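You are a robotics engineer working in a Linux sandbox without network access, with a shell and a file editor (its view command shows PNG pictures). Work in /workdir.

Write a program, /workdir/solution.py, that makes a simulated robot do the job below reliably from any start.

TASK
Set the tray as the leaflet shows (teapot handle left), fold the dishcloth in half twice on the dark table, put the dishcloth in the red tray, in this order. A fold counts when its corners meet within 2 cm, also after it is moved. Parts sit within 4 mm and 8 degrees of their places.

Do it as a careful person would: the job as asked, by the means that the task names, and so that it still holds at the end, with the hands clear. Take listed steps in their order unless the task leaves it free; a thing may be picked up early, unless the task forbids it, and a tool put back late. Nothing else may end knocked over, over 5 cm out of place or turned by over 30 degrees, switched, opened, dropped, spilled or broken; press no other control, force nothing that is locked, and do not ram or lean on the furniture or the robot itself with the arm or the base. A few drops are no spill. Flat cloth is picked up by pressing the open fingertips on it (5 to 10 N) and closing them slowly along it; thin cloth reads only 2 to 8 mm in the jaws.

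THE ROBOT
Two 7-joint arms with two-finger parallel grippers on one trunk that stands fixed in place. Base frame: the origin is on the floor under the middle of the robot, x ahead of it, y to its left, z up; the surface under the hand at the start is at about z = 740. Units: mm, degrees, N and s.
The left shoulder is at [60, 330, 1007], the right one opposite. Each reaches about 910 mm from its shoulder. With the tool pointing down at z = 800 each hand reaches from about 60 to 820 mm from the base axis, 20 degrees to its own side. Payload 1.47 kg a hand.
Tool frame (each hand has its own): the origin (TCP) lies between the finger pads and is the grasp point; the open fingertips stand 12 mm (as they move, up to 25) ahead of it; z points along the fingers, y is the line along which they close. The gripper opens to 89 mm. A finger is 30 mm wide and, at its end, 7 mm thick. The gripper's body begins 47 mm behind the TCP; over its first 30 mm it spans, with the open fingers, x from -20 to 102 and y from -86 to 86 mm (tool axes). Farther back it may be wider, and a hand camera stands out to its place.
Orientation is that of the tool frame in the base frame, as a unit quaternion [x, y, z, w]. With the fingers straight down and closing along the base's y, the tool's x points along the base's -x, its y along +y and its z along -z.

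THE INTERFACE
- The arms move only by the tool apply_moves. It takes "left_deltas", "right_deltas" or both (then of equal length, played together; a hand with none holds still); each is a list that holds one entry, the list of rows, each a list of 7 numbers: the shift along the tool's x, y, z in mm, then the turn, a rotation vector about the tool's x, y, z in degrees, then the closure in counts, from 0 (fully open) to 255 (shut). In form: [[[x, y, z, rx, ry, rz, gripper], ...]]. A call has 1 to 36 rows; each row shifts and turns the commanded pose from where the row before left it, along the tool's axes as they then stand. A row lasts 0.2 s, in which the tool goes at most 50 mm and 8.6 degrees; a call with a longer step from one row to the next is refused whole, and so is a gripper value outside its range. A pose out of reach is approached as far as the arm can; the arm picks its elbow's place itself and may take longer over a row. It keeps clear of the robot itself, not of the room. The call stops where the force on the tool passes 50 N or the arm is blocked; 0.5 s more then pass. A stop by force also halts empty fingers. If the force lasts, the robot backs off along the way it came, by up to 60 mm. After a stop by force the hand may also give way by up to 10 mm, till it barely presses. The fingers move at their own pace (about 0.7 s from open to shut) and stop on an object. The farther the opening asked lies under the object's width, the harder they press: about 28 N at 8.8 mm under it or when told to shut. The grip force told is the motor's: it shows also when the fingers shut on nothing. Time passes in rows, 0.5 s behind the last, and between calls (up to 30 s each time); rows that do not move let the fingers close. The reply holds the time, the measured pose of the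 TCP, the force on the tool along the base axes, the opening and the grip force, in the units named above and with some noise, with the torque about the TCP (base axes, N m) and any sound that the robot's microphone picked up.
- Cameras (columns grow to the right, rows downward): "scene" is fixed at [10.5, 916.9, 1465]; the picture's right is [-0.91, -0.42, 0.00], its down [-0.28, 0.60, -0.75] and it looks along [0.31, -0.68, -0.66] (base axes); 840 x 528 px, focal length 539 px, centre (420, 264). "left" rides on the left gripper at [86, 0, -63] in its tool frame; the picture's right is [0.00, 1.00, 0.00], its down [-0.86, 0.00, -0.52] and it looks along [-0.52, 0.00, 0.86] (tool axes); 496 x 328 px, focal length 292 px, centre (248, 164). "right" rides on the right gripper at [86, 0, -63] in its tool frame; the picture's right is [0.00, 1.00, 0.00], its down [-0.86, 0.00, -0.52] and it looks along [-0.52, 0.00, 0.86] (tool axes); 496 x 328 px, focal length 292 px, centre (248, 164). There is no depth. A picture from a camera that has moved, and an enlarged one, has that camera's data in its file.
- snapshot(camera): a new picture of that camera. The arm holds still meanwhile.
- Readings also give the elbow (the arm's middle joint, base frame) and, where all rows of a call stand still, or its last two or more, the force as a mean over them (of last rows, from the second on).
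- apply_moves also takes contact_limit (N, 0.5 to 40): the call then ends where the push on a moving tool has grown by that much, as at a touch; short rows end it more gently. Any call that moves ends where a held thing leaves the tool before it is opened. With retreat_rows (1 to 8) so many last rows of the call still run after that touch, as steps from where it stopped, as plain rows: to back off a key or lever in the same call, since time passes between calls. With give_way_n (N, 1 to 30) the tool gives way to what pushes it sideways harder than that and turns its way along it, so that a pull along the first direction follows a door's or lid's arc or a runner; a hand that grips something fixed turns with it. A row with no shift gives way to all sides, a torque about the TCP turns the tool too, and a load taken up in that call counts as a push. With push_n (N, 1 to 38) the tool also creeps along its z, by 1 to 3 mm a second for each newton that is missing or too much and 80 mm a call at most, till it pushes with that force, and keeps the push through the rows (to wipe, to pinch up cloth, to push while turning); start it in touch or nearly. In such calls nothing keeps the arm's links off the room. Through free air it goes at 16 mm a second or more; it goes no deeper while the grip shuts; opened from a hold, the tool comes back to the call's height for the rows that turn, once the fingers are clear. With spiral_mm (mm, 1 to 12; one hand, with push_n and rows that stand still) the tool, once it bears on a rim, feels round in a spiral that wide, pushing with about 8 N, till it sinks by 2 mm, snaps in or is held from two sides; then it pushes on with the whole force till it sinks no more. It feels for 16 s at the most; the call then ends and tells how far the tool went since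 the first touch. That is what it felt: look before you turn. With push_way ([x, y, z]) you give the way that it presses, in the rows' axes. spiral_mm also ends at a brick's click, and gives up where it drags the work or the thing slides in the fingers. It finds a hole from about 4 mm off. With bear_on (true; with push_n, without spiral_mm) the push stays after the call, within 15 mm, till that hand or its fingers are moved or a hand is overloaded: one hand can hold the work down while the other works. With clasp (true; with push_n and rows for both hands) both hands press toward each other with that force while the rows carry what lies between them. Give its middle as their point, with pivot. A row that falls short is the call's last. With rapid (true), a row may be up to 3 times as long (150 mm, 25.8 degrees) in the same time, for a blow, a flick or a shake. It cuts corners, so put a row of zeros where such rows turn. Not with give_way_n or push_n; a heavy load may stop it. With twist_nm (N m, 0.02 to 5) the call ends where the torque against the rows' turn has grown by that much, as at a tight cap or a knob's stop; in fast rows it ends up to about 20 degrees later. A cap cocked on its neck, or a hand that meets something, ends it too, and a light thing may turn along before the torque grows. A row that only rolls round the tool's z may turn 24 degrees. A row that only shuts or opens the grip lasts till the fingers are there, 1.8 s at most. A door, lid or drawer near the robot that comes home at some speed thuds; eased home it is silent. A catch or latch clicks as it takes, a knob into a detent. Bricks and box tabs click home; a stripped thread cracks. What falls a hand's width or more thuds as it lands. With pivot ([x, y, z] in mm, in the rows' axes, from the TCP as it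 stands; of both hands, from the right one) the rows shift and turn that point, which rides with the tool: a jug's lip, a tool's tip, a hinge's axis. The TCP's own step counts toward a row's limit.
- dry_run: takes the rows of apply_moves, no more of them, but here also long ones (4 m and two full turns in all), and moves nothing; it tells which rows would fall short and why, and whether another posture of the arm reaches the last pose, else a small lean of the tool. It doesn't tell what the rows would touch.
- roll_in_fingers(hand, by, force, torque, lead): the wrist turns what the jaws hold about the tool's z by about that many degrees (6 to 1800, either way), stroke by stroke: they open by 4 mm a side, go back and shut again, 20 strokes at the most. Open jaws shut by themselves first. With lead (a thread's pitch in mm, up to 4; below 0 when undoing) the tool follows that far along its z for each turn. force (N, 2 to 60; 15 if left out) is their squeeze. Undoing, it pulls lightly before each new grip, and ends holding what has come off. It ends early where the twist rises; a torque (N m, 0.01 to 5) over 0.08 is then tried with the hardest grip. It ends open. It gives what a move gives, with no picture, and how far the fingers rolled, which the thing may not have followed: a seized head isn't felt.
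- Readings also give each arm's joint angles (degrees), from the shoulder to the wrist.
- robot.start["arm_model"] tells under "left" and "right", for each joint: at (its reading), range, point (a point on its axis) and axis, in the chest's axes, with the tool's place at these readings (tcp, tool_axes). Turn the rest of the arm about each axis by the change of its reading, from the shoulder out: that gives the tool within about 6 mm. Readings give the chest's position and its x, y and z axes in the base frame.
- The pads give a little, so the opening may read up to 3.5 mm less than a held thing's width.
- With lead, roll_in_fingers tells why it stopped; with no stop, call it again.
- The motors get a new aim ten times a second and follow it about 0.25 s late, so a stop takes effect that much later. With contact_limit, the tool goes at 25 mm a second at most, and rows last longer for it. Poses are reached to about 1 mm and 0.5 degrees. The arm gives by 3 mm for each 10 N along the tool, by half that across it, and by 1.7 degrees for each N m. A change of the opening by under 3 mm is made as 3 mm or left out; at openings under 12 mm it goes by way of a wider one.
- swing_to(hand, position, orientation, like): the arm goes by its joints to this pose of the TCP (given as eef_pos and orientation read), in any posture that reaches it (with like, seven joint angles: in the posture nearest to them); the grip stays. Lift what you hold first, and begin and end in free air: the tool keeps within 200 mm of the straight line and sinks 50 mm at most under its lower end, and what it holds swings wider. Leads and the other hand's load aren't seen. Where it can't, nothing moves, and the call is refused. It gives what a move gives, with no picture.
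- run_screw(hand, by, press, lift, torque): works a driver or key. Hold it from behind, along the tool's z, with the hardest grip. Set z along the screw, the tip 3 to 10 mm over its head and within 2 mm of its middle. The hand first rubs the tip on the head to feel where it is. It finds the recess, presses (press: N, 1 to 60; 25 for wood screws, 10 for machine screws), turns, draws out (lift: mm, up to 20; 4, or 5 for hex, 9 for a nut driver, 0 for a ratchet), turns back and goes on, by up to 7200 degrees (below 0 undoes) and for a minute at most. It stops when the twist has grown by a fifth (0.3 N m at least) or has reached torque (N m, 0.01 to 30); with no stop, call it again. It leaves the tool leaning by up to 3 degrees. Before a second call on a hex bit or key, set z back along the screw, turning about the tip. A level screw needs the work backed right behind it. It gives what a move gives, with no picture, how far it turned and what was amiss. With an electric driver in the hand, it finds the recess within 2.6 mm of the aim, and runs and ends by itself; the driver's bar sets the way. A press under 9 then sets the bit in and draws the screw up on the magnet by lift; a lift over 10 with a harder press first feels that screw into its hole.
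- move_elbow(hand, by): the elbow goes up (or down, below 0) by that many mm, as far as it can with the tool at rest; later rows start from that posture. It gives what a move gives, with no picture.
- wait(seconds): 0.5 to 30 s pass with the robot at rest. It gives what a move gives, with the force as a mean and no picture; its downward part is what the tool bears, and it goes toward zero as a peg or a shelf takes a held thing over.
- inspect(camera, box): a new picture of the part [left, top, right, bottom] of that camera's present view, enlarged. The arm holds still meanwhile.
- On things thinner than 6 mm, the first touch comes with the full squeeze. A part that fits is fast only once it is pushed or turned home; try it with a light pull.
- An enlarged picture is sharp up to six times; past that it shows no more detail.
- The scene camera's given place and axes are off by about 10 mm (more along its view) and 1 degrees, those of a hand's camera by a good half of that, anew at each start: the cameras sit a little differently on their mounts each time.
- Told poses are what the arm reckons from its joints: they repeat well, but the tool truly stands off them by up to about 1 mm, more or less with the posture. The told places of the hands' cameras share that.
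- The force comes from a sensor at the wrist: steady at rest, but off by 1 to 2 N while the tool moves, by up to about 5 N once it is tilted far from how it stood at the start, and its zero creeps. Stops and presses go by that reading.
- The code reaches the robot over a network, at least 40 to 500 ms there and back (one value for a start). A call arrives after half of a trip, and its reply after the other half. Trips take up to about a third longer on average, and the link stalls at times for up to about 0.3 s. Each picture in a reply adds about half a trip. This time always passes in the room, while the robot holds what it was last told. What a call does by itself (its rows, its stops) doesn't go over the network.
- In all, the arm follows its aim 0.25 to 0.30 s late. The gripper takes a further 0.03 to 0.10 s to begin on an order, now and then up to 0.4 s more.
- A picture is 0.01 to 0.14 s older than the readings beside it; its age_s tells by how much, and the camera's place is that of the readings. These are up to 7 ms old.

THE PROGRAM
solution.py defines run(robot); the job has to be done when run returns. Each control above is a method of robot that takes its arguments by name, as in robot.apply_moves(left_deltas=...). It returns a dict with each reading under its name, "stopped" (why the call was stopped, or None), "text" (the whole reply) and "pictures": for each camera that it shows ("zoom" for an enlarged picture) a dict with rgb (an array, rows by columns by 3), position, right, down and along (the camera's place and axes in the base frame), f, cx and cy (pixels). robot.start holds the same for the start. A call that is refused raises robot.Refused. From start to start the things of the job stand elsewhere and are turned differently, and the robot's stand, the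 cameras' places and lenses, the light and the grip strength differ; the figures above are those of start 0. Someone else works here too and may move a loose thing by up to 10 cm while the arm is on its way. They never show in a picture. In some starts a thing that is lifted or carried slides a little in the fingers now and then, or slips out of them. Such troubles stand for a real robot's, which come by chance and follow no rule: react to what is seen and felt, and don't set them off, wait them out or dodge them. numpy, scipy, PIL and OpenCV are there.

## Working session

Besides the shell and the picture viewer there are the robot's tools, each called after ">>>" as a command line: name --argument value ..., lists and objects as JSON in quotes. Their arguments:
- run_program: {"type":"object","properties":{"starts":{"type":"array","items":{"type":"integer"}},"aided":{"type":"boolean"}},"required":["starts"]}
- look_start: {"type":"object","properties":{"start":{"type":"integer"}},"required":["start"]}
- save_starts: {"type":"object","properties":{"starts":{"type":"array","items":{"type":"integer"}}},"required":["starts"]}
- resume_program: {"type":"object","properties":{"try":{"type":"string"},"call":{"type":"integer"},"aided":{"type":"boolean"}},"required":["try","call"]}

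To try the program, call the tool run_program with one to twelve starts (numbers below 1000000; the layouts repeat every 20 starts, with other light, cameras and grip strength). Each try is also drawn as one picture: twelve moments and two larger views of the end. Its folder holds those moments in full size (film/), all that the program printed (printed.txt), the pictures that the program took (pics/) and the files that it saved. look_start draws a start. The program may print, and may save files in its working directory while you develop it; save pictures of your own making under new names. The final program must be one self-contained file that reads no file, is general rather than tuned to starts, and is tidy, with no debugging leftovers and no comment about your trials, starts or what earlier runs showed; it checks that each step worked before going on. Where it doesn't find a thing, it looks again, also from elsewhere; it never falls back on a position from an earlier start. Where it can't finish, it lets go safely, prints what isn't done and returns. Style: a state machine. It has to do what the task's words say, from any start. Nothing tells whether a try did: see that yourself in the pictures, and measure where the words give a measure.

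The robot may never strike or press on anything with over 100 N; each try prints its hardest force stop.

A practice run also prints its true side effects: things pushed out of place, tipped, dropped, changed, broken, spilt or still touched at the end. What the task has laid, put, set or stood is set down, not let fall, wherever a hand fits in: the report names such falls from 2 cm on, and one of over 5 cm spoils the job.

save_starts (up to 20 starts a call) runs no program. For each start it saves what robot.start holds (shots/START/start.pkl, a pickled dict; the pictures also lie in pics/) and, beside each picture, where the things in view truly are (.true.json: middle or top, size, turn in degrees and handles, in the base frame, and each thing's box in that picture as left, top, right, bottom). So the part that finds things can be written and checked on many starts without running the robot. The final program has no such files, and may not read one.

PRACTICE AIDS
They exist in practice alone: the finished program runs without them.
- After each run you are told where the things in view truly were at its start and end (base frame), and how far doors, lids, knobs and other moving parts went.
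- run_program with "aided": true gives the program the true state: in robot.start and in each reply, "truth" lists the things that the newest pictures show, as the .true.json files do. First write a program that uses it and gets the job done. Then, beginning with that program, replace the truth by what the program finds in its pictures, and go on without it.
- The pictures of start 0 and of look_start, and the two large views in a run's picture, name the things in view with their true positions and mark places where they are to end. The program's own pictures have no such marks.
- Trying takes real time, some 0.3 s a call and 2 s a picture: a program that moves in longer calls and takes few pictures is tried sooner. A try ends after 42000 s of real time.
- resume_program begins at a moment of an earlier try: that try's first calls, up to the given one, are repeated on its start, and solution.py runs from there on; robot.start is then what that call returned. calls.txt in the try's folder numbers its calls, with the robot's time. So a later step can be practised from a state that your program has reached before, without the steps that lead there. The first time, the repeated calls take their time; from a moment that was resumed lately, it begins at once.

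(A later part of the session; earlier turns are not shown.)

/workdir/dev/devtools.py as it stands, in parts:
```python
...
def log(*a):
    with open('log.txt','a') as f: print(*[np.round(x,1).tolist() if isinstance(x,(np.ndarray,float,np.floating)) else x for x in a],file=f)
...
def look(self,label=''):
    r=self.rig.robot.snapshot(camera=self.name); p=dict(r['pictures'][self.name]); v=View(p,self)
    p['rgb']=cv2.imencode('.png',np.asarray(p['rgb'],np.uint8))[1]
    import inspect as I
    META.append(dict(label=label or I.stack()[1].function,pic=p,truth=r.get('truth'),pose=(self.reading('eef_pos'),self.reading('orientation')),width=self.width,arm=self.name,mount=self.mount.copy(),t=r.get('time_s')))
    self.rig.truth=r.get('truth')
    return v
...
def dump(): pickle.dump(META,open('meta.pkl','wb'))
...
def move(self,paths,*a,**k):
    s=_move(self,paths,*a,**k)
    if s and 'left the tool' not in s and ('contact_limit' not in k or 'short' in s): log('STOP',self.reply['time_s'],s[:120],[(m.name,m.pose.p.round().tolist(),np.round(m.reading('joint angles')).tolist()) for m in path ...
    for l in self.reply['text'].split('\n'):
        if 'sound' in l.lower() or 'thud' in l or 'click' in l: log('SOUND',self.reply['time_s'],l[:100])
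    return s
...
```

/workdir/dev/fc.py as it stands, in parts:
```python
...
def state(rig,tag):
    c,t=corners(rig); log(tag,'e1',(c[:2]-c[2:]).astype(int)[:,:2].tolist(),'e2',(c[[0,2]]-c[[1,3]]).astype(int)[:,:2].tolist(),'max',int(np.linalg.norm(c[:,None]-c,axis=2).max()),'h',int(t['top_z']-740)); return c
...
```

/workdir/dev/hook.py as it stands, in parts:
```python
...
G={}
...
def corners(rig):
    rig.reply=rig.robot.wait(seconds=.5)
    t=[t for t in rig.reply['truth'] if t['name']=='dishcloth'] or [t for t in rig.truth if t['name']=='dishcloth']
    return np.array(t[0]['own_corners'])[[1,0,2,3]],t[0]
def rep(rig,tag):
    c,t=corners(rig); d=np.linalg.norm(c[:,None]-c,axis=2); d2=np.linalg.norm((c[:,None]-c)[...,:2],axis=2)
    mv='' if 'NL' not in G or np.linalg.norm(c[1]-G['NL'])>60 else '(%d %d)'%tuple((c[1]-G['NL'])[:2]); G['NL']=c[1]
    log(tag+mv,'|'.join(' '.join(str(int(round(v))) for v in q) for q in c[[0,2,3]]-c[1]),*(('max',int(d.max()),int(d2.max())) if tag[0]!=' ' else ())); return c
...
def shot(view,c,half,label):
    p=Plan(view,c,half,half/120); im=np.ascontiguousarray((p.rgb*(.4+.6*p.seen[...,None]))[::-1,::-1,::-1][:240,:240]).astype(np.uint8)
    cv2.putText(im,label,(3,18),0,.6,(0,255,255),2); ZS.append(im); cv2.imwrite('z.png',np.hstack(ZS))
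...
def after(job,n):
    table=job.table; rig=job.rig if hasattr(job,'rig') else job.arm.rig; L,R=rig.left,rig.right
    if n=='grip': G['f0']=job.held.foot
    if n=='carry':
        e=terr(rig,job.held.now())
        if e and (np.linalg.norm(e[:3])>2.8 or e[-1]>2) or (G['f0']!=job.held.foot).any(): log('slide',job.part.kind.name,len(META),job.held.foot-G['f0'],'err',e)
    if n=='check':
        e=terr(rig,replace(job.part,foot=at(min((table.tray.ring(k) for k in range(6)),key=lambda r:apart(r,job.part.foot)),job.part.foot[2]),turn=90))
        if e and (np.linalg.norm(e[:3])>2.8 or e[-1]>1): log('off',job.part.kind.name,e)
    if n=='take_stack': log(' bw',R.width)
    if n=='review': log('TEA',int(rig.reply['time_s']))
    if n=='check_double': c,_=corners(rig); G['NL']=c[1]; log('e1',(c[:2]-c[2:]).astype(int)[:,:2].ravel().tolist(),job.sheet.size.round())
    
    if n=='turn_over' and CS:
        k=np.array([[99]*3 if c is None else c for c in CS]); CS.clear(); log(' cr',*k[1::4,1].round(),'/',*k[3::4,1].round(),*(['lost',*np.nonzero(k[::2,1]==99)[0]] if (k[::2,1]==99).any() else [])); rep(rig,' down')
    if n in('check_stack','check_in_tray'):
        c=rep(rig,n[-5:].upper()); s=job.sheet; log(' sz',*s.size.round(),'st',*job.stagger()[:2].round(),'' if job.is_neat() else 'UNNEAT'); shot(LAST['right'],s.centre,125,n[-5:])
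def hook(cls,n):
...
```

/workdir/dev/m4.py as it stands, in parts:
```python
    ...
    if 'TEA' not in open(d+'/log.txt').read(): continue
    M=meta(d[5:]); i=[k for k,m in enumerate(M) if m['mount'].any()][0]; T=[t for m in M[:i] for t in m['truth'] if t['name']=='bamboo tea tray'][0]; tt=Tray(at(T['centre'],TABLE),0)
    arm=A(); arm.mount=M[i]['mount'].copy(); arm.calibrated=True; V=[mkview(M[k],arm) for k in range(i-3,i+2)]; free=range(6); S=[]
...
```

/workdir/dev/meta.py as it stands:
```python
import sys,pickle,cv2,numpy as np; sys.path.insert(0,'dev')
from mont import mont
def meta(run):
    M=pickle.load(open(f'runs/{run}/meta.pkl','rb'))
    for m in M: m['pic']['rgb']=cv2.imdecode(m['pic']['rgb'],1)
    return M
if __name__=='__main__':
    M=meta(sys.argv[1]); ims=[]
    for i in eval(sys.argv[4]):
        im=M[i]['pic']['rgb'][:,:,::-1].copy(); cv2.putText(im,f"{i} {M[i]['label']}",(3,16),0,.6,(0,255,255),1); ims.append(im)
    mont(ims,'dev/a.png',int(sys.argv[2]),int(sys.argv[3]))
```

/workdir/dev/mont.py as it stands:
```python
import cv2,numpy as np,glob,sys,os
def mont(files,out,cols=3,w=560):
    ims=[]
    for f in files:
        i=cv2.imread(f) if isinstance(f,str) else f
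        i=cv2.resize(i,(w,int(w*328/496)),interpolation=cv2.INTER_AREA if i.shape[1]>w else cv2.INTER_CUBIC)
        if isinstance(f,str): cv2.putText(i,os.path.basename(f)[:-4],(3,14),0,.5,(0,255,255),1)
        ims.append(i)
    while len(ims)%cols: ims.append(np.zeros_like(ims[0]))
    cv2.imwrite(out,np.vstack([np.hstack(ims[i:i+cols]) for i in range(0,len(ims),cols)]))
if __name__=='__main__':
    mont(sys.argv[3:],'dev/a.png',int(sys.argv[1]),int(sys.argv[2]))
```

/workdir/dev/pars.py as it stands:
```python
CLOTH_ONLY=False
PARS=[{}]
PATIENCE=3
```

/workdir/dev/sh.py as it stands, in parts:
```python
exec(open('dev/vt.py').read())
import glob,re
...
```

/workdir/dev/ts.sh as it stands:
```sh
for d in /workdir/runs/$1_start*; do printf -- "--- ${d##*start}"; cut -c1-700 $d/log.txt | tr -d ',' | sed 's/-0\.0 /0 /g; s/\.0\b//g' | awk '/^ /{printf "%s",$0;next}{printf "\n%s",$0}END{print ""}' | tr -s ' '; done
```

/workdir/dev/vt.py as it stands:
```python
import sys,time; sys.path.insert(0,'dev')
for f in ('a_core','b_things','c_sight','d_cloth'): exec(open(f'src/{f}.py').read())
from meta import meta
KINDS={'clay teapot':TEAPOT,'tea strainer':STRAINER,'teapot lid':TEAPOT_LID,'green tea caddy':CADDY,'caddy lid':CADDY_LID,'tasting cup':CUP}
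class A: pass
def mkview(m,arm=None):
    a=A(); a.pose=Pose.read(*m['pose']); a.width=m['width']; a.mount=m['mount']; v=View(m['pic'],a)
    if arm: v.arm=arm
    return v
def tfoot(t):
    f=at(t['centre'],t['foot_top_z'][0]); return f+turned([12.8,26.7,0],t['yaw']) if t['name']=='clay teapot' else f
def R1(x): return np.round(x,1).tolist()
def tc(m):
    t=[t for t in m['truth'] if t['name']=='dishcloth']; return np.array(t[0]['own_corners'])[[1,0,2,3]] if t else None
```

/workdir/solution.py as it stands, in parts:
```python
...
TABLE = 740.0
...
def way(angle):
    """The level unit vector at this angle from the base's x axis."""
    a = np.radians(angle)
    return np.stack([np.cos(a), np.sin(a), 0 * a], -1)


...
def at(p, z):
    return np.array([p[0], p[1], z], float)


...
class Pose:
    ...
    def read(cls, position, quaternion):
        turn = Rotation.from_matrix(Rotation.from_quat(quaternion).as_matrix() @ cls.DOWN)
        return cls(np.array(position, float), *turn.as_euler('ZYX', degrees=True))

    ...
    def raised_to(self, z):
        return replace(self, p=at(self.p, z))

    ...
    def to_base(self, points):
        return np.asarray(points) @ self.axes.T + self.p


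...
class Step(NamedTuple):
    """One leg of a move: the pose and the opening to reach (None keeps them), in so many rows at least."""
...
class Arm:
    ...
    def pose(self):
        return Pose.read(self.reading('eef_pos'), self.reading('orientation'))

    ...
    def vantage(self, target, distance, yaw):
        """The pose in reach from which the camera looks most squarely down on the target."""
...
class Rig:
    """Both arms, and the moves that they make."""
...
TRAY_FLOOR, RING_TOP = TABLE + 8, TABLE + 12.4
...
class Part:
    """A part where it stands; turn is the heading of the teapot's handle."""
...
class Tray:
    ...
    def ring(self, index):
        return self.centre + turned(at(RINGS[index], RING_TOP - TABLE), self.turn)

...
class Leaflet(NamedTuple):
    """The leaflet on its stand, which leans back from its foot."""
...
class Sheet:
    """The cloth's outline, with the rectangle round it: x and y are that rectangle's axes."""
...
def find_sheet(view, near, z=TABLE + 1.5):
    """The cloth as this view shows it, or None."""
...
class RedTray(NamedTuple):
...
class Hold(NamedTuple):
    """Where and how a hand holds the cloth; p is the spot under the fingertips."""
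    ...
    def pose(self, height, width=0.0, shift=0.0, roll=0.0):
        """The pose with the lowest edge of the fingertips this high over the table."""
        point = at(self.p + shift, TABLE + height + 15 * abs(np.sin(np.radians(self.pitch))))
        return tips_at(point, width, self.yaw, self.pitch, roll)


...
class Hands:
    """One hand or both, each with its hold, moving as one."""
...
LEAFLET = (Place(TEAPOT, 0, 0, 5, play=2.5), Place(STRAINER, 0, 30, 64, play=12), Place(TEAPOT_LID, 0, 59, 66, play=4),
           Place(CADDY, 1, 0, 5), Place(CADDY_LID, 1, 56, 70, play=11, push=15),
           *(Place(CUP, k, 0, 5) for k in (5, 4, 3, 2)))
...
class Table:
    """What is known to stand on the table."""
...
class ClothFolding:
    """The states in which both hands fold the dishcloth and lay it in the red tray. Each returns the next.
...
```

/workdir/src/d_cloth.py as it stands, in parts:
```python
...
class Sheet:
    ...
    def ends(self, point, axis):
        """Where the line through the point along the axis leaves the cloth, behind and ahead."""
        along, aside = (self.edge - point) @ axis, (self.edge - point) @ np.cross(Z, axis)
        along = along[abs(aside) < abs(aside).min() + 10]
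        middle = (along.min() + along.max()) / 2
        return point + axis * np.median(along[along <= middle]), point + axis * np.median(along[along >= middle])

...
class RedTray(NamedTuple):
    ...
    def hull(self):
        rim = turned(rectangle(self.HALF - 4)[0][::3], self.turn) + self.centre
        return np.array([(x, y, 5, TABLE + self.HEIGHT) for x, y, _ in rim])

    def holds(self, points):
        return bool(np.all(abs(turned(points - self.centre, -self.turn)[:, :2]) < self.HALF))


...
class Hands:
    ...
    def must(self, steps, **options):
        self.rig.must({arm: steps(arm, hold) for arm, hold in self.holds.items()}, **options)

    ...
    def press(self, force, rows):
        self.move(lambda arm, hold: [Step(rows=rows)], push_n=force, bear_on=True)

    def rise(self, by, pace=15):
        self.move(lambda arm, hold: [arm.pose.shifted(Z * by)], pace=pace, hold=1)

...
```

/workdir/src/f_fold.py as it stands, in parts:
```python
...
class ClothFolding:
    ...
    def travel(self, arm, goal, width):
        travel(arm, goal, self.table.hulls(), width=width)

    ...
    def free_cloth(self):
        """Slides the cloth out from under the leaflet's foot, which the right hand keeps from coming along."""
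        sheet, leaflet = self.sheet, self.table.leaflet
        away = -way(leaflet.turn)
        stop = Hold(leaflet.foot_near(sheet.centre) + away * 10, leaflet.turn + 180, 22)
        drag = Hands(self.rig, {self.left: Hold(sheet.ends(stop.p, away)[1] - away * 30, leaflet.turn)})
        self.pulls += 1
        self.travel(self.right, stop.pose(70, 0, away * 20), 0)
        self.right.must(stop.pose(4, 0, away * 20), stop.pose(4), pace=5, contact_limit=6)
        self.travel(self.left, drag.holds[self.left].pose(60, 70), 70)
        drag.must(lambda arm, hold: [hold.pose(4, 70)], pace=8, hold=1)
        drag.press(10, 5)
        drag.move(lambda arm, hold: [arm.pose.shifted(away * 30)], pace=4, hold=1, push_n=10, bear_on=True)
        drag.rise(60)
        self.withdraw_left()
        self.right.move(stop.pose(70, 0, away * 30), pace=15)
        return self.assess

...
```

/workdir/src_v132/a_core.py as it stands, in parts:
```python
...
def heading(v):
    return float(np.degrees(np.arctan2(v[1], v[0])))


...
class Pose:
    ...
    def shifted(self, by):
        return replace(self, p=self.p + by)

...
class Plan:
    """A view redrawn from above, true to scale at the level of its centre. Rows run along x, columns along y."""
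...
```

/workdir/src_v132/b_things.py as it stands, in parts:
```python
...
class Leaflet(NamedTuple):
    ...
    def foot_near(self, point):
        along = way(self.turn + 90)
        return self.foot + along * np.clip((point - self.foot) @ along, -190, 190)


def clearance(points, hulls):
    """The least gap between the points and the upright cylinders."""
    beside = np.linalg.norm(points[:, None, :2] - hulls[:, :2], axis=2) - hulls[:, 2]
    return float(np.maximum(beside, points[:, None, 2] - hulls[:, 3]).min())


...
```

```bash
cd /workdir && cat > dev/mk2.py <<'EOF'
# data for resuming just before turn_over (call A) or before take_edge (call B), keyed by the right camera's focal length
exec(open('dev/vt.py').read())
import os
D=eval(open('dev/rd2.txt').read()) if os.path.exists('dev/rd2.txt') else {}
for r in sys.argv[1:]:
    d=r.replace('_','_start'); M=meta(d); C=[k for k,m in enumerate(M) if m['label'].startswith('confirm') and m['arm']=='right']; i=C[0]-1
    t0=[k for k,m in enumerate(M) if m['label']=='turn_over'][0]; j=[k for k in C if k<t0][-1]-1
    S=[int(l.split()[0]) for l in open(f'runs/{d}/calls.txt') if 'snapshot' in l]
    s=find_sheet(mkview(M[i]),tc(M[i]).mean(0)); s2=find_sheet(mkview(M[j]),tc(M[j]).mean(0)+[85,0,0],743); T={t['name']:t for m in M for t in m['truth']}
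    pk=lambda s:(s.edge[::2].round(1).tolist(),s.squares.round(1).tolist())
    D[round(float(M[i]['pic']['f']),2)]=dict(run=r,mount={m['arm']:m['mount'].tolist() for m in M},flat=pk(s),dbl=pk(s2),tray=T['bamboo tea tray']['centre'],leaf=[(t['centre'],t['yaw']+90) for m in M for t in m['truth'] if 'leaflet' in t['name']][0])
    print(r,M[i]['pic']['f'],'flat',S[i],'double',S[j],'held',S[t0-1],'stack',S[[k for k,m in enumerate(M) if k>t0 and m['label']!='turn_over'][0]])
open('dev/rd2.txt','w').write(repr(D))
EOF
cat > dev/y0.py <<'EOF'
def job_of(rig):
    f=rig.right.look().f; d=RD[min(RD,key=lambda k:abs(k-f))]; t=Table(); t.tray=Tray(at(d['tray'],TABLE)); t.leaflet=Leaflet(at(d['leaf'][0],TABLE)-way(d['leaf'][1])*97,d['leaf'][1]); t.parts=[Part(p.kind,at(t.tray.ring(p.ring),TRAY_FLOOR+p.seat),90,True) for p in LEAFLET]
    t.red_tray=RedTray(t.tray.centre+[-85,-625,0],0); job=ClothFolding(rig,t,None)
    for a in (rig.left,rig.right): a.mount=np.array(d['mount'][a.name]); a.calibrated=True
    job.flat,job.sheet=[Sheet(*map(np.array,d[k]),True) for k in('flat','dbl')]; job.folds=1
    return job
def held(job):
    rig=job.rig; s=job.sheet; L,R=rig.left,rig.right; L.asked=R.asked=0
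    job.hands=Hands(rig,{a:Hold(at(a.pose.to_base([0,0,24.8]),TABLE)-s.y*45,s.turn+k,p) for a,k,p in ((R,180,-14),(L,0,0))}); rep(rig,' held'); return job.hands
def go(state,until=None):
    job=state.__self__; n=0
    while state and state.__name__!=until and n<3:
        try: state=state()
        except Trouble as e: state=e.remedy or job.recover; n+=1
def top(rig,label):
    R=rig.right; c,t=corners(rig); t=at(t['centre'],749); R.move(R.pose.raised_to(max(R.pose.p[2],840)),Step(R.vantage(t,330,180),89),hold=2); v=R.look(); shot(v,t,G.get('half',125),label); return find_sheet(v,t,749)
def trace(rig,look=()):
    f=Rig.move
    def g(self,paths,*a,**k):
        s=f(self,paths,*a,**k)
        if min(a.pose.p[2] for a in paths)<TABLE+110:
            rep(self,' %s%d'%(G['state'][:2],min(a.pose.p[2] for a in paths)-TABLE-25)); [a.look(G['state']) for a in look]
        return s
    Rig.move=g
def run(robot):
    import traceback
    rig=Rig(robot); rig.truth=[]
    for a in (rig.left,rig.right): a.asked=a.width
    try: exp(rig)
    except Exception: log(traceback.format_exc()[-250:])
    finally: dump()
EOF
touch dev/y1.py
cat > dev/yy.sh <<'EOF'
cd /workdir; (cat src/[a-g]_*.py dev/devtools.py dev/pars.py dev/hook.py dev/y0.py dev/y1.py; printf "RD="; cat dev/rd2.txt; echo; echo "def exp(rig):"; echo "    job=job_of(rig); L,R=rig.left,rig.right; $1") > solution.py; python3 -c "import solution"
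EOF
python3 dev/mk2.py 134_190 134_170 134_197 134_191 122_186 134_162 134_57; nproc
```

```text
134_190 292.1 flat 203 double 217 held 231 stack 259
134_170 292.1 flat 207 double 221 held 235 stack 263
134_197 292.1 flat 226 double 275 held 288 stack 316
134_191 292.1 flat 201 double 215 held 231 stack 265
122_186 292.1 flat 197 double 211 held 225 stack 253
134_162 292.1 flat 208 double 222 held 237 stack 271
134_57 292.1 flat 233 double 280 held 295 stack 323
2
```

```bash
cd /workdir && rm dev/rd2.txt && python3 - <<'EOF'
s=open('dev/mk2.py').read()
s=s.replace("D[round(float(M[i]['pic']['f']),2)]=dict(run=r,","D[r]=dict(key=[[m['t'],*m['pose'][0]] for m in M[i:]],")
open('dev/mk2.py','w').write(s)
s=open('dev/y0.py').read()
s=s.replace("f=rig.right.look().f; d=RD[min(RD,key=lambda k:abs(k-f))];","now=[[rig.reply['time_s'],*a.pose.p] for a in (rig.left,rig.right)]; d=min(RD.values(),key=lambda d:cdist(now,d['key']).min());")
open('dev/y0.py','w').write(s)
EOF
python3 dev/mk2.py 134_190 134_170 134_197 134_191 122_186 134_162 134_57 >/dev/null; sh dev/yy.sh "held(job); job.CREASE_AIMS=(-3,2); job.turn_over(); trace(rig,(L,R)); go(job.smooth,'take_stack')"
```

```text
(no output)
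```

>>> resume_program --try "134_start170" --call 235 --aided true

```text
start 170: the program ran to its end; ended at 448 s after 0 calls; force stops 0; side effects: tasting towel is still touched; picture: runs/135_start170/film.png
truly, at the start (base frame, mm): clay teapot middle [274.0, 381.0, 772.0], turned -10.0 degrees; tea strainer middle [231.0, 251.0, 758.0], turned 99.0 degrees; teapot lid middle [244.0, 170.0, 756.0], turned 87.0 degrees; green tea caddy middle [549.0, 506.0, 775.0], turned -78.0 degrees; caddy lid middle [341.0, 224.0, 750.0], turned 95.0 degrees; tasting cup middle [314.0, 514.0, 765.0], turned -79.0 degrees; tasting cup middle [650.0, 605.0, 765.0], turned -61.0 degrees; tasting cup middle [459.0, 543.0, 765.0], turned 46.0 degrees; tasting cup middle [344.0, 623.0, 765.0], turned 60.0 degrees; dishcloth middle [428.0, -33.0, 741.0], its own corners [[243.0, 98.0, 741.0], [261.0, -175.0, 741.0], [604.0, -158.0, 741.0], [586.0, 115.0, 742.0]], 100% lying open; dark table top [530.0, 100.0, 740.0], turned -90.0 degrees; towel basket top [400.0, -300.0, 745.0], turned -90.0 degrees; bamboo tea tray middle [485.0, 325.0, 748.0], turned -90.0 degrees; tea tray leaflet middle [721.0, 326.0, 873.0], turned -96.0 degrees; red end cap middle [400.0, 885.0, 753.0], turned 90.0 degrees; red tray middle [400.0, -300.0, 755.0], turned -90.0 degrees
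truly, at the end (base frame, mm): clay teapot middle [532.0, 372.0, 780.0], turned -179.0 degrees; tea strainer middle [520.0, 345.0, 796.0], turned 119.0 degrees; teapot lid middle [520.0, 345.0, 823.0], turned 128.0 degrees; green tea caddy middle [526.0, 237.0, 783.0], turned -99.0 degrees; caddy lid middle [526.0, 237.0, 814.0], turned 105.0 degrees; tasting cup middle [433.0, 229.0, 773.0], turned -139.0 degrees; tasting cup middle [433.0, 421.0, 773.0], turned -61.0 degrees; tasting cup middle [433.0, 293.0, 773.0], turned -84.0 degrees; tasting cup middle [433.0, 358.0, 773.0], turned 140.0 degrees; dishcloth middle [391.0, -2.0, 754.0], its own corners [[308.0, 122.0, 742.0], [307.0, -61.0, 789.0], [309.0, -58.0, 786.0], [320.0, 121.0, 741.0]], 38% lying open; dark table top [530.0, 100.0, 740.0], turned -90.0 degrees; red tray middle [400.0, -300.0, 755.0], turned -90.0 degrees; bamboo tea tray middle [485.0, 325.0, 748.0], turned -90.0 degrees
```

>>> resume_program --try "134_start190" --call 231 --aided true

```text
start 190: the program ran to its end; ended at 433 s after 0 calls; force stops 0; side effects: tasting towel is still touched; picture: runs/136_start190/film.png
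truly, at the start (base frame, mm): clay teapot middle [274.0, 381.0, 772.0], turned -10.0 degrees; tea strainer middle [231.0, 251.0, 758.0], turned 99.0 degrees; teapot lid middle [244.0, 170.0, 756.0], turned 87.0 degrees; green tea caddy middle [549.0, 506.0, 775.0], turned -78.0 degrees; caddy lid middle [341.0, 224.0, 750.0], turned 95.0 degrees; tasting cup middle [314.0, 514.0, 765.0], turned -79.0 degrees; tasting cup middle [650.0, 605.0, 765.0], turned -61.0 degrees; tasting cup middle [459.0, 543.0, 765.0], turned 46.0 degrees; tasting cup middle [344.0, 623.0, 765.0], turned 60.0 degrees; dishcloth middle [428.0, -33.0, 741.0], its own corners [[243.0, 98.0, 741.0], [261.0, -175.0, 741.0], [604.0, -158.0, 741.0], [586.0, 115.0, 742.0]], 100% lying open; dark table top [530.0, 100.0, 740.0], turned -90.0 degrees; bamboo tea tray middle [485.0, 325.0, 748.0], turned -90.0 degrees; tea tray leaflet middle [721.0, 326.0, 873.0], turned -96.0 degrees; red tray middle [400.0, -300.0, 755.0], turned -90.0 degrees
truly, at the end (base frame, mm): clay teapot middle [529.0, 374.0, 780.0], turned -174.0 degrees; teapot lid middle [520.0, 346.0, 823.0], turned 128.0 degrees; green tea caddy middle [525.0, 237.0, 783.0], turned -108.0 degrees; caddy lid middle [526.0, 237.0, 814.0], turned 112.0 degrees; tasting cup middle [433.0, 229.0, 773.0], turned -139.0 degrees; tasting cup middle [432.0, 422.0, 773.0], turned 59.0 degrees; tasting cup middle [432.0, 294.0, 773.0], turned -83.0 degrees; tasting cup middle [433.0, 357.0, 773.0], turned 140.0 degrees; dishcloth middle [389.0, -5.0, 755.0], its own corners [[303.0, 118.0, 743.0], [304.0, -61.0, 794.0], [313.0, -62.0, 788.0], [312.0, 113.0, 741.0]], 38% lying open; dark table top [530.0, 100.0, 740.0], turned -90.0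 degrees; red tray middle [400.0, -300.0, 755.0], turned -90.0 degrees; bamboo tea tray middle [485.0, 325.0, 748.0], turned -90.0 degrees
```

```bash
cd /workdir && sh dev/ts.sh 135; sh dev/ts.sh 136
```

```text
--- 170
ValueError: Unsupported dtype object

--- 190
ValueError: Unsupported dtype object
```

```bash
cd /workdir && sed -i "s/now=\[\[rig.reply\['time_s'\],\*a.pose.p\] for/now=[a.pose.p for/; s/cdist(now,d\['key'\]).min()/cdist(now,[k[1:] for k in d['key']]).min()/" dev/y0.py && sed -i "s/    rig=Rig(robot); rig.truth=\[\]/    rig=Rig(robot); rig.truth=[]; rig.reply=robot.wait(seconds=.5)/" dev/y0.py && sh dev/yy.sh "held(job); job.CREASE_AIMS=(-3,2); job.turn_over(); trace(rig,(L,R)); go(job.smooth,'take_stack')"; grep -n "now=" solution.py | cut -c1-200
```

```text
1930:    now=[a.pose.p for a in (rig.left,rig.right)]; d=min(RD.values(),key=lambda d:cdist(now,[k[1:] for k in d['key']]).min()); t=Table(); t.tray=Tray(at(d['tray'],TABLE)); t.leaflet=Leaflet(at(d['
```

>>> resume_program --try "134_start170" --call 235 --aided true

```text
start 170: the program ran to its end; ended at 526 s after 73 calls; force stops 0; side effects: none; picture: runs/137_start170/film.png
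truly, at the start (base frame, mm): clay teapot middle [274.0, 381.0, 772.0], turned -10.0 degrees; tea strainer middle [231.0, 251.0, 758.0], turned 99.0 degrees; teapot lid middle [244.0, 170.0, 756.0], turned 87.0 degrees; green tea caddy middle [549.0, 506.0, 775.0], turned -78.0 degrees; caddy lid middle [341.0, 224.0, 750.0], turned 95.0 degrees; tasting cup middle [314.0, 514.0, 765.0], turned -79.0 degrees; tasting cup middle [650.0, 605.0, 765.0], turned -61.0 degrees; tasting cup middle [459.0, 543.0, 765.0], turned 46.0 degrees; tasting cup middle [344.0, 623.0, 765.0], turned 60.0 degrees; dishcloth middle [428.0, -33.0, 741.0], its own corners [[243.0, 98.0, 741.0], [261.0, -175.0, 741.0], [604.0, -158.0, 741.0], [586.0, 115.0, 742.0]], 100% lying open; dark table top [530.0, 100.0, 740.0], turned -90.0 degrees; towel basket top [400.0, -300.0, 745.0], turned -90.0 degrees; bamboo tea tray middle [485.0, 325.0, 748.0], turned -90.0 degrees; tea tray leaflet middle [721.0, 326.0, 873.0], turned -96.0 degrees; red end cap middle [400.0, 885.0, 753.0], turned 90.0 degrees; red tray middle [400.0, -300.0, 755.0], turned -90.0 degrees
truly, at the end (base frame, mm): clay teapot middle [532.0, 372.0, 780.0], turned -179.0 degrees; tea strainer middle [520.0, 345.0, 796.0], turned 119.0 degrees; teapot lid middle [520.0, 345.0, 823.0], turned 128.0 degrees; green tea caddy middle [526.0, 237.0, 783.0], turned -99.0 degrees; caddy lid middle [526.0, 237.0, 814.0], turned 105.0 degrees; tasting cup middle [433.0, 229.0, 773.0], turned -139.0 degrees; tasting cup middle [433.0, 421.0, 773.0], turned -61.0 degrees; tasting cup middle [433.0, 293.0, 773.0], turned -84.0 degrees; tasting cup middle [433.0, 358.0, 773.0], turned 140.0 degrees; dishcloth middle [392.0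, 57.0, 745.0], its own corners [[309.0, 124.0, 742.0], [316.0, 133.0, 745.0], [316.0, 120.0, 749.0], [320.0, 123.0, 741.0]], 28% lying open; dark table top [530.0, 100.0, 740.0], turned -90.0 degrees; towel basket top [400.0, -300.0, 745.0], turned -90.0 degrees; bamboo tea tray middle [485.0, 325.0, 748.0], turned -90.0 degrees; tea tray leaflet middle [721.0, 326.0, 873.0], turned -96.0 degrees; red tray middle [400.0, -300.0, 755.0], turned -90.0 degrees
```

>>> resume_program --try "134_start190" --call 231 --aided true

```text
start 190: the program ran to its end; ended at 501 s after 67 calls; force stops 0; side effects: none; picture: runs/138_start190/film.png
truly, at the start (base frame, mm): clay teapot middle [274.0, 381.0, 772.0], turned -10.0 degrees; tea strainer middle [231.0, 251.0, 758.0], turned 99.0 degrees; teapot lid middle [244.0, 170.0, 756.0], turned 87.0 degrees; green tea caddy middle [549.0, 506.0, 775.0], turned -78.0 degrees; caddy lid middle [341.0, 224.0, 750.0], turned 95.0 degrees; tasting cup middle [314.0, 514.0, 765.0], turned -79.0 degrees; tasting cup middle [650.0, 605.0, 765.0], turned -61.0 degrees; tasting cup middle [459.0, 543.0, 765.0], turned 46.0 degrees; tasting cup middle [344.0, 623.0, 765.0], turned 60.0 degrees; dishcloth middle [428.0, -33.0, 741.0], its own corners [[243.0, 98.0, 741.0], [261.0, -175.0, 741.0], [604.0, -158.0, 741.0], [586.0, 115.0, 742.0]], 100% lying open; dark table top [530.0, 100.0, 740.0], turned -90.0 degrees; bamboo tea tray middle [485.0, 325.0, 748.0], turned -90.0 degrees; tea tray leaflet middle [721.0, 326.0, 873.0], turned -96.0 degrees; red tray middle [400.0, -300.0, 755.0], turned -90.0 degrees
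truly, at the end (base frame, mm): clay teapot middle [529.0, 374.0, 780.0], turned -174.0 degrees; teapot lid middle [520.0, 346.0, 823.0], turned 128.0 degrees; green tea caddy middle [525.0, 237.0, 783.0], turned -108.0 degrees; caddy lid middle [526.0, 237.0, 814.0], turned 112.0 degrees; tasting cup middle [433.0, 229.0, 773.0], turned -139.0 degrees; tasting cup middle [432.0, 422.0, 773.0], turned 59.0 degrees; tasting cup middle [432.0, 294.0, 773.0], turned -83.0 degrees; tasting cup middle [433.0, 357.0, 773.0], turned 140.0 degrees; dishcloth middle [393.0, 58.0, 745.0], its own corners [[302.0, 116.0, 743.0], [312.0, 125.0, 756.0], [320.0, 118.0, 753.0], [311.0, 112.0, 741.0]], 27% lying open; dark table top [530.0, 100.0, 740.0], turned -90.0 degrees; towel basket top [400.0, -300.0, 745.0], turned -90.0 degrees; bamboo tea tray middle [485.0, 325.0, 748.0], turned -90.0 degrees; tea tray leaflet middle [721.0, 326.0, 873.0], turned -96.0 degrees; red tray middle [400.0, -300.0, 755.0], turned -90.0 degrees
```

```bash
cd /workdir && sh dev/ts.sh 137; sh dev/ts.sh 138
```

```text
--- 170 held -1 -183 47|1 -180 44|12 -1 -1 cr -16 -8 -5 -2 0 / -1 0 -3 -1 4 down(2 2) 2 -54 15|5 -51 12|11 -1 -1 sm12(-1 0) 7 -6 23|6 -21 20|12 -1 -1 sm13(0 0) 7 7 11|6 -10 14|12 -1 -1 sm50(0 0) 7 6 12|6 -13 17|12 -1 -1 sm10(0 0) 7 6 12|6 -13 17|12 -1 -1 sm4(0 0) 7 6 12|6 -13 17|12 -1 -1 sm1(0 -2) 7 8 9|9 -7 8|11 -1 -1 sm50(0 3) 7 7 11|7 -6 11|11 -1 -1 sm48(0 0) 7 7 11|7 -6 11|11 -1 -1 sm16(0 0) 7 7 11|7 -6 11|11 -1 -1 sm3(0 -1) 8 10 1|7 -4 3|12 -1 0 sm3(0 0) 8 9 3|7 -4 3|12 -1 0 sm62(0 0) 7 9 3|7 -4 7|11 -1 -1
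STACK(0 0) 7 9 3|7 -4 7|11 -1 -1 max 13 13 sz 176 143 st 2 11 
--- 190 held 1 -179 51|10 -180 45|9 -5 -2 cr -6 -2 2 / -2 -2 4 down(2 2) 2 -60 18|12 -61 12|9 -5 -2 sm12(0 0) 15 -36 32|21 -38 18|9 -5 -2 sm13(0 0) 9 2 17|18 -15 19|9 -5 -2 sm49(0 0) 10 7 14|18 -15 20|9 -5 -1 sm9(0 0) 10 7 14|18 -15 20|9 -5 -1 sm4(0 0) 10 7 14|18 -9 19|9 -5 -1 sm1(-3 -3) 9 11 11|16 -2 13|9 -5 -1 sm48(0 1) 10 10 13|19 -4 17|9 -5 -1 sm48(0 0) 10 10 13|19 -4 17|9 -5 -1 sm16(0 0) 10 10 13|19 -4 17|9 -5 -1 sm3(0 0) 11 11 10|19 2 6|9 -5 -2 sm3(0 -3) 11 9 14|19 3 10|9 -3 -1 sm61(0 1) 10 9 13|18 2 10|9 -4 -2
STACK(0 0) 10 9 13|18 2 10|9 -4 -2 max 20 18 sz 179 144 st -7 8 
```

```bash
cd /workdir && cat > dev/ms.py <<'EOF'
import sys; sys.path.insert(0,'dev')
from meta import *
# ms.py cols width arm indices(eval) runs...   (indices count that arm's pictures)
ims=[]
for r in sys.argv[5:]:
    for a in sys.argv[3]:
        M=[(k,m) for k,m in enumerate(meta(r.replace('_','_start'))) if m['arm'][0]==a]
        for i in eval('['+sys.argv[4]+']'):
            k,m=M[i]; im=m['pic']['rgb'][40:,40:-40,::-1].copy(); cv2.putText(im,f"{r} {k} {m['label'][:6]}",(3,18),0,.7,(0,255,255),2); ims.append(im)
mont(ims,'dev/a.png',int(sys.argv[1]),int(sys.argv[2]))
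EOF
python3 dev/ms.py 5 380 lr 0,2,3,5,9 138_190
```

```text
(no output)
```

View /workdir/dev/a.png

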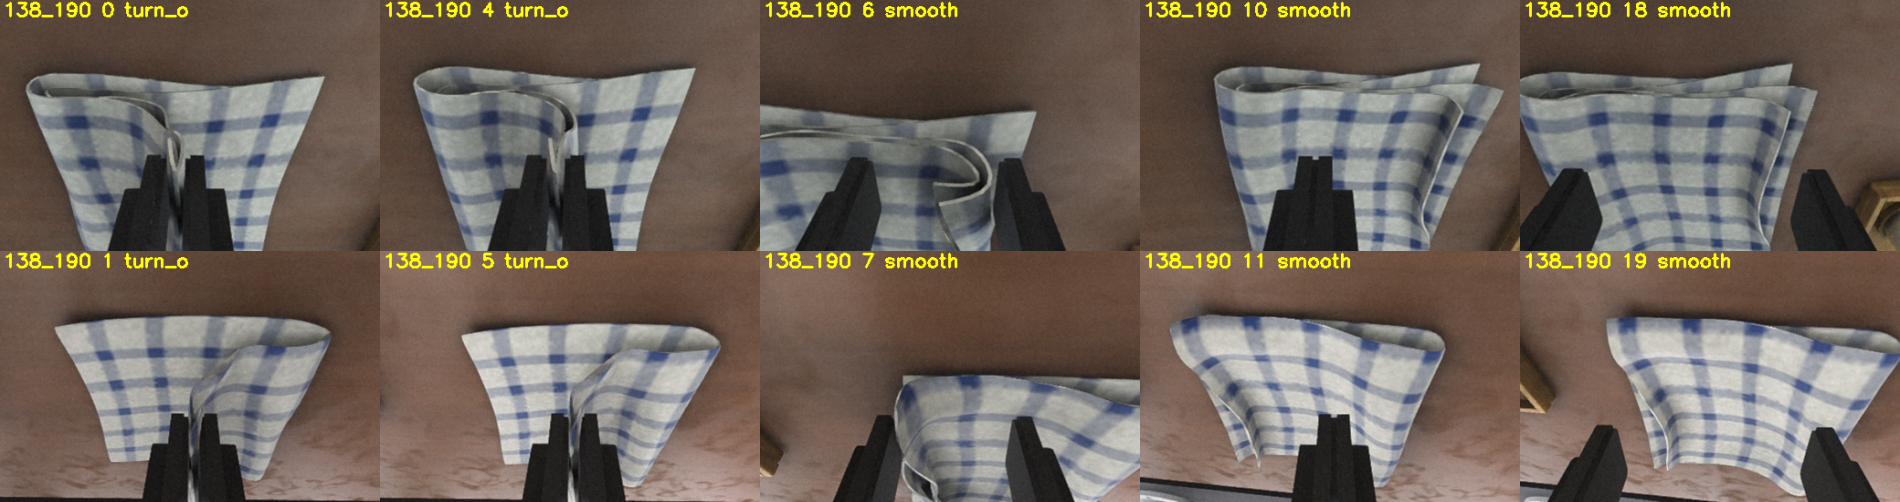

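```bash
cd /workdir && cat > dev/y1.py <<'EOF'
def gam(rig,tag):
    c,_=corners(rig); u=c[2]+c[3]-c[0]-c[1]; v=c[1]+c[3]-c[0]-c[2]; G.setdefault('c0',c); log(tag,heading(u),heading(v)-heading(u)-90,(c-G['c0'])[:,:2].round().astype(int).ravel().tolist()); return c
def tug(job,by,F=10,w=50):
    rig=job.rig; R=rig.right; c,_=corners(rig); h=Hold(c[0]+[38,38,0],225); H=Hands(rig,{R:h})
    job.travel(R,h.pose(40,w),w); H.must(lambda a,h:[h.pose(4,w)],pace=8,hold=1); H.press(F,5)
    H.move(lambda a,h:[a.pose.shifted(way(218)*by)],pace=3,hold=1,push_n=F,bear_on=True); H.rise(40); gam(rig,'tug%d'%by)
EOF
sh dev/yy.sh "G['half']=210; job.sheet=job.flat; gam(rig,'0'); top(rig,'0'); tug(job,8); top(rig,'8'); tug(job,8); top(rig,'16'); tug(job,8); top(rig,'24'); go(job.assess,'take_edge')"
```

```text
(no output)
```

>>> resume_program --try "134_start197" --call 226 --aided true

```text
start 197: the program ran to its end; ended at 453 s after 28 calls; force stops 1, the hardest at 68 N; side effects: none; picture: runs/139_start197/film.png
truly, at the start (base frame, mm): clay teapot middle [320.0, 373.0, 772.0], turned 178.0 degrees; tea strainer middle [251.0, 240.0, 758.0], turned 31.0 degrees; teapot lid middle [259.0, 61.0, 756.0], turned 88.0 degrees; green tea caddy middle [299.0, 145.0, 775.0], turned 61.0 degrees; caddy lid middle [342.0, 68.0, 750.0], turned 90.0 degrees; tasting cup middle [366.0, 506.0, 765.0], turned -35.0 degrees; tasting cup middle [478.0, 514.0, 765.0], turned -155.0 degrees; tasting cup middle [459.0, 422.0, 765.0], turned -156.0 degrees; tasting cup middle [706.0, 375.0, 765.0], turned 77.0 degrees; dishcloth middle [437.0, -129.0, 741.0], its own corners [[260.0, 13.0, 741.0], [261.0, -261.0, 741.0], [605.0, -265.0, 741.0], [603.0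, 9.0, 742.0]], 100% lying open; dark table top [530.0, 0.0, 740.0], turned -90.0 degrees; bamboo tea tray middle [485.0, 225.0, 748.0], turned -90.0 degrees; tea tray leaflet middle [718.0, 90.0, 873.0], turned -96.0 degrees; red tray middle [400.0, -400.0, 755.0], turned -90.0 degrees
truly, at the end (base frame, mm): clay teapot middle [530.0, 272.0, 780.0], turned -179.0 degrees; green tea caddy middle [525.0, 136.0, 783.0], turned 61.0 degrees; caddy lid middle [526.0, 136.0, 815.0], turned 102.0 degrees; tasting cup middle [432.0, 192.0, 773.0], turned 175.0 degrees; tasting cup middle [432.0, 257.0, 773.0], turned -45.0 degrees; tasting cup middle [433.0, 128.0, 773.0], turned 164.0 degrees; tasting cup middle [432.0, 322.0, 773.0], turned 97.0 degrees; dishcloth middle [406.0, -132.0, 741.0], its own corners [[229.0, 10.0, 741.0], [233.0, -262.0, 741.0], [573.0, -268.0, 741.0], [571.0, 3.0, 742.0]], 100% lying open; dark table top [530.0, 0.0, 740.0], turned -90.0 degrees; red tray middle [400.0, -400.0, 755.0], turned -90.0 degrees; bamboo tea tray middle [485.0, 225.0, 748.0], turned -90.0 degrees; tea tray leaflet middle [717.0, 90.0, 873.0], turned -96.0 degrees
```

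>>> resume_program --try "134_start191" --call 201 --aided true

```text
start 191: the program ran to its end; ended at 450 s after 52 calls; force stops 0; side effects: none; picture: runs/140_start191/film.png
truly, at the start (base frame, mm): clay teapot middle [415.0, 356.0, 772.0], turned -3.0 degrees; tea strainer middle [331.0, 190.0, 758.0], turned 95.0 degrees; teapot lid middle [345.0, 109.0, 756.0], turned 84.0 degrees; green tea caddy middle [442.0, 223.0, 775.0], turned 100.0 degrees; caddy lid middle [576.0, 94.0, 750.0], turned 160.0 degrees; tasting cup middle [613.0, 477.0, 765.0], turned -10.0 degrees; tasting cup middle [518.0, 539.0, 765.0], turned 152.0 degrees; tasting cup middle [681.0, 586.0, 765.0], turned -40.0 degrees; tasting cup middle [411.0, 516.0, 765.0], turned 85.0 degrees; dishcloth middle [469.0, -90.0, 741.0], its own corners [[296.0, 56.0, 741.0], [292.0, -218.0, 741.0], [634.0, -228.0, 741.0], [638.0, 45.0, 742.0]], 100% lying open; dark table top [630.0, 50.0, 740.0], turned -90.0 degrees; towel basket top [500.0, -350.0, 745.0], turned -90.0 degrees; bamboo tea tray middle [585.0, 275.0, 748.0], turned -90.0 degrees; red tray middle [500.0, -350.0, 755.0], turned -90.0 degrees
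truly, at the end (base frame, mm): clay teapot middle [631.0, 321.0, 780.0], turned 180.0 degrees; teapot lid middle [620.0, 295.0, 823.0], turned 124.0 degrees; green tea caddy middle [626.0, 187.0, 783.0], turned 79.0 degrees; caddy lid middle [627.0, 187.0, 816.0], turned -132.0 degrees; tasting cup middle [533.0, 179.0, 773.0], turned -40.0 degrees; tasting cup middle [533.0, 242.0, 773.0], turned 32.0 degrees; tasting cup middle [533.0, 372.0, 773.0], turned 30.0 degrees; tasting cup middle [532.0, 308.0, 773.0], turned -176.0 degrees; dishcloth middle [407.0, -76.0, 742.0], its own corners [[322.0, 66.0, 743.0], [322.0, -207.0, 742.0], [327.0, -208.0, 741.0], [332.0, 61.0, 741.0]], 53% lying open; dark table top [630.0, 50.0, 740.0], turned -90.0 degrees; towel basket top [500.0, -350.0, 745.0], turned -90.0 degrees; bamboo tea tray middle [585.0, 275.0, 748.0], turned -90.0 degrees; tea tray leaflet middle [826.0, 205.0, 873.0], turned -78.0 degrees; red tray middle [500.0, -350.0, 755.0], turned -90.0 degrees
```

```bash
cd /workdir && sh dev/ts.sh 139; sh dev/ts.sh 140
```

```text
--- 197
0 -0.8 2.5 [0 0 0 0 0 0 0 0]
tug8 -0.9 1.9 [-5 -3 0 0 -3 -3 -1 -1]
STOP 438.5 stopped in row 4 (right hand): the force on the tool passed its limit at 68 N (the readings are from after the stop); th [('right' [277 -222 765] [-116 21 130 173 -38 26 6])] []
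tug8 -1.1 1.7 [-10 -7 -6 -3 -11 -8 -5 -5]
STOP 452.8 the move fell short [('right' [271 -224 780] [-87 106 94 168 -90 106 35])] ["right hand out of reach approached as far as the arm can: row 4 (row 4: the arm would meet the robot's body; short by 5 mm and 0 degrees)"]
~~~~~~~~~~^^^^^^^^^^^^^^^^^^^^^^^^^^^^^^^^^^^^^^^^^^^^^^^^^^^^^^^^^^^^^^^^^^^^^^^^ File "solution.py" line 256 in must raise Trouble(f'a move did not get through ({stop})')
<run_path>.Trouble: a move did not get through (the move fell short)

--- 191
0 -1.8 0.9 [0 0 0 0 0 0 0 0]
tug8 -1.6 0.9 [-4 -3 -4 -3 -2 -2 -3 -2]
tug8 -1.8 1.1 [-7 -5 -10 -8 -9 -7 -8 -6]
tug8 -1.5 1 [-10 -8 -13 -10 -11 -8 -11 -7]
e1 [-5 1 -10 5] [177 284]
```

```bash
cd /workdir && cat > dev/pl.py <<'EOF'
exec(open('dev/vt.py').read())
# pl.py half scale z run:idx...
half,sc,z=map(float,sys.argv[1:4]); IM=[]
for a in sys.argv[4:]:
    r,I=a.split(':'); M=meta(r.replace('_','_start'))
    for i in eval('['+I+']'):
        t=[t for t in M[i]['truth'] if t['name']=='dishcloth'][0]; p=Plan(mkview(M[i]),at(t['centre'],z),half,sc); im=np.ascontiguousarray(p.rgb[::-1,::-1,::-1]).astype(np.uint8); cv2.putText(im,f"{r} {i}",(3,18),0,.7,(0,255,255),2); IM.append(im)
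cv2.imwrite('dev/a.png',np.hstack(IM))
EOF
python3 - <<'EOF'
import sys; sys.path.insert(0,'/workdir/dev')
import os; os.chdir('/workdir')
from meta import *
M=meta('134_start197'); print([(k,m['label'][:6],m['arm'][0]) for k,m in enumerate(M)][62:80])
print(open('runs/134_start197/calls.txt').read().split('\n')[205:228])
EOF
python3 dev/pl.py 230 .8 741.5 134_197:74,76 139_197:2
```

```text
[(62, 'look_a', 'l'), (63, 'look_a', 'l'), (64, 'look_a', 'l'), (65, 'look_a', 'r'), (66, 'look_a', 'r'), (67, 'look_a', 'r'), (68, 'look_a', 'r'), (69, 'look_a', 'r'), (70, 'look_a', 'r'), (71, 'look_a', 'r'), (72, 'look_a', 'r'), (73, 'look_a', 'r'), (74, 'look_a', 'r'), (75, 'confir', 'r'), (76, 'look_a', 'r'), (77, 'confir', 'r'), (78, 'bad', 'l'), (79, 'bad', 'r')]
['206 357.3 s apply_moves', '207 357.4 s snapshot', '208 360.5 s apply_moves', '209 360.8 s snapshot', '210 365.1 s apply_moves', '211 365.3 s snapshot', '212 369.2 s apply_moves', '213 369.3 s snapshot', '214 373.4 s apply_moves', '215 377.8 s apply_moves', '216 384.7 s apply_moves', '217 387.0 s apply_moves', '218 388.7 s apply_moves', '219 391.1 s apply_moves', '220 392.2 s apply_moves', '221 394.6 s apply_moves', '222 396.2 s apply_moves', '223 399.9 s apply_moves', '224 400.1 s snapshot', '225 404.0 s apply_moves', '226 404.1 s snapshot', '227 408.0 s apply_moves', '228 412.9 s apply_moves']
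```

View /workdir/dev/a.png

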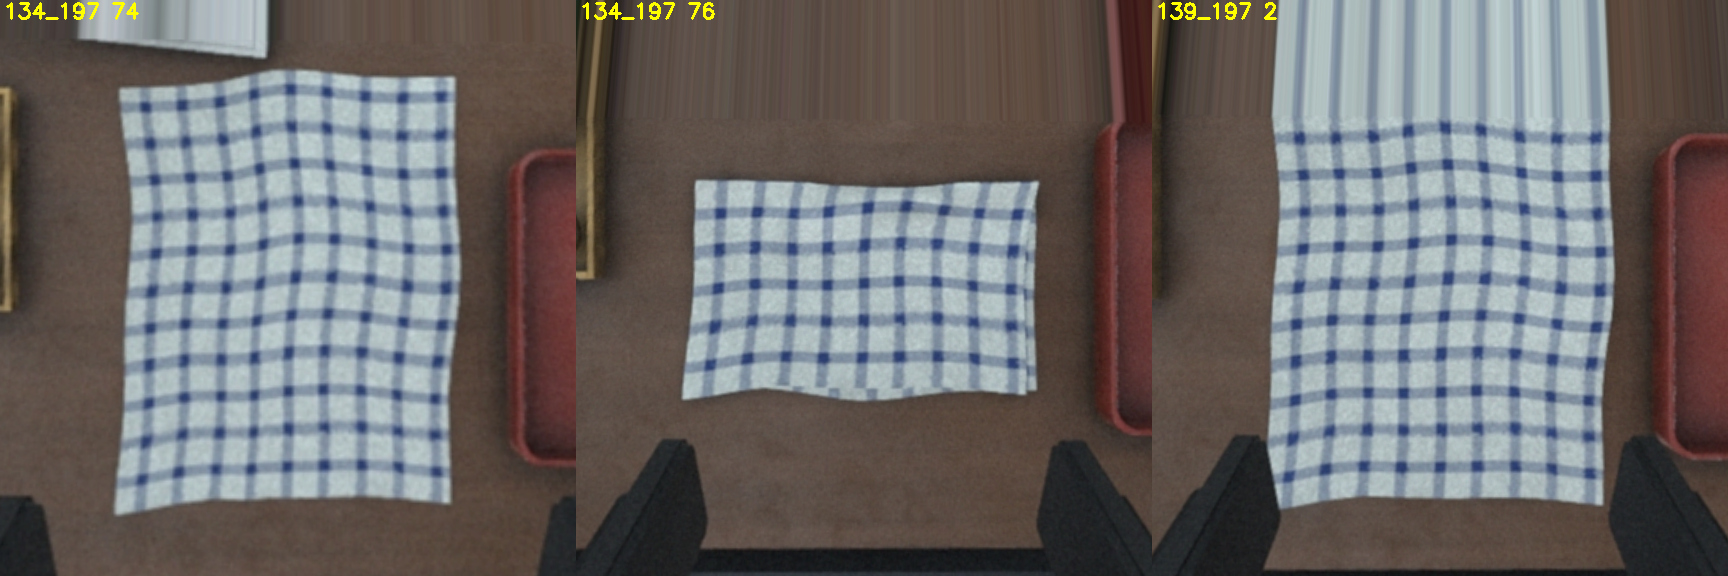

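```bash
cd /workdir && cat > dev/sub.py <<'EOF'
def sub(f,a,b):
    f='/workdir/src/'+f; s=open(f).read(); assert s.count(a)==1,(f,a,s.count(a)); open(f,'w').write(s.replace(a,b))
def between(f,a,b,new):
    f='/workdir/src/'+f; s=open(f).read(); i=s.index(a); j=s.index(b,i); open(f,'w').write(s[:i]+new+s[j:])
EOF
python3 - <<'EOF'
import sys; sys.path.insert(0,'/workdir/dev')
from sub import *
sub('f_fold.py','''        away = -way(leaflet.turn)
        stop = Hold(leaflet.foot_near(sheet.centre) + away * 10, leaflet.turn + 180, 22)
        drag = Hands(self.rig, {self.left: Hold(sheet.ends(stop.p, away)[1] - away * 30, leaflet.turn)})''','''        away = -sheet.x
        stop = Hold(leaflet.foot_near(sheet.centre) + away * 10, leaflet.turn + 180, 22)
        caught = min(sheet.edge, key=lambda p: clearance(p[None], leaflet.hull()))
        drag = Hands(self.rig, {self.left: Hold(sheet.ends(caught, away)[1] - away * 30, sheet.turn)})''')
sub('f_fold.py','''        self.travel(self.right, stop.pose(70, 0, away * 20), 0)
        self.right.must(stop.pose(4, 0, away * 20), stop.pose(4), pace=5, contact_limit=6)
        self.travel(self.left, drag.holds[self.left].pose(60, 70), 70)
        drag.must(lambda arm, hold: [hold.pose(4, 70)], pace=8, hold=1)''','''        self.travel(self.right, stop.pose(70, 0, away * 20), 0)
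        self.right.must(stop.pose(4, 0, away * 20), stop.pose(4), pace=5, contact_limit=6)
        self.travel(self.left, drag.holds[self.left].pose(60, 70), 70)
        drag.must(lambda arm, hold: [hold.pose(4, 70)], pace=8, hold=1)''')
EOF
sh dev/yy.sh "G['half']=210; job.sheet=job.flat; job.flat=None; job.table.locate_leaflet(L); L.go_to_rest(); gam(rig,'0'); job.assess(); job.free_cloth(); gam(rig,'1'); go(job.assess,'take_edge')"; python3 dev/pl.py 230 .8 741.5 134_197:72 134_57:70
```

```text
(no output)
```

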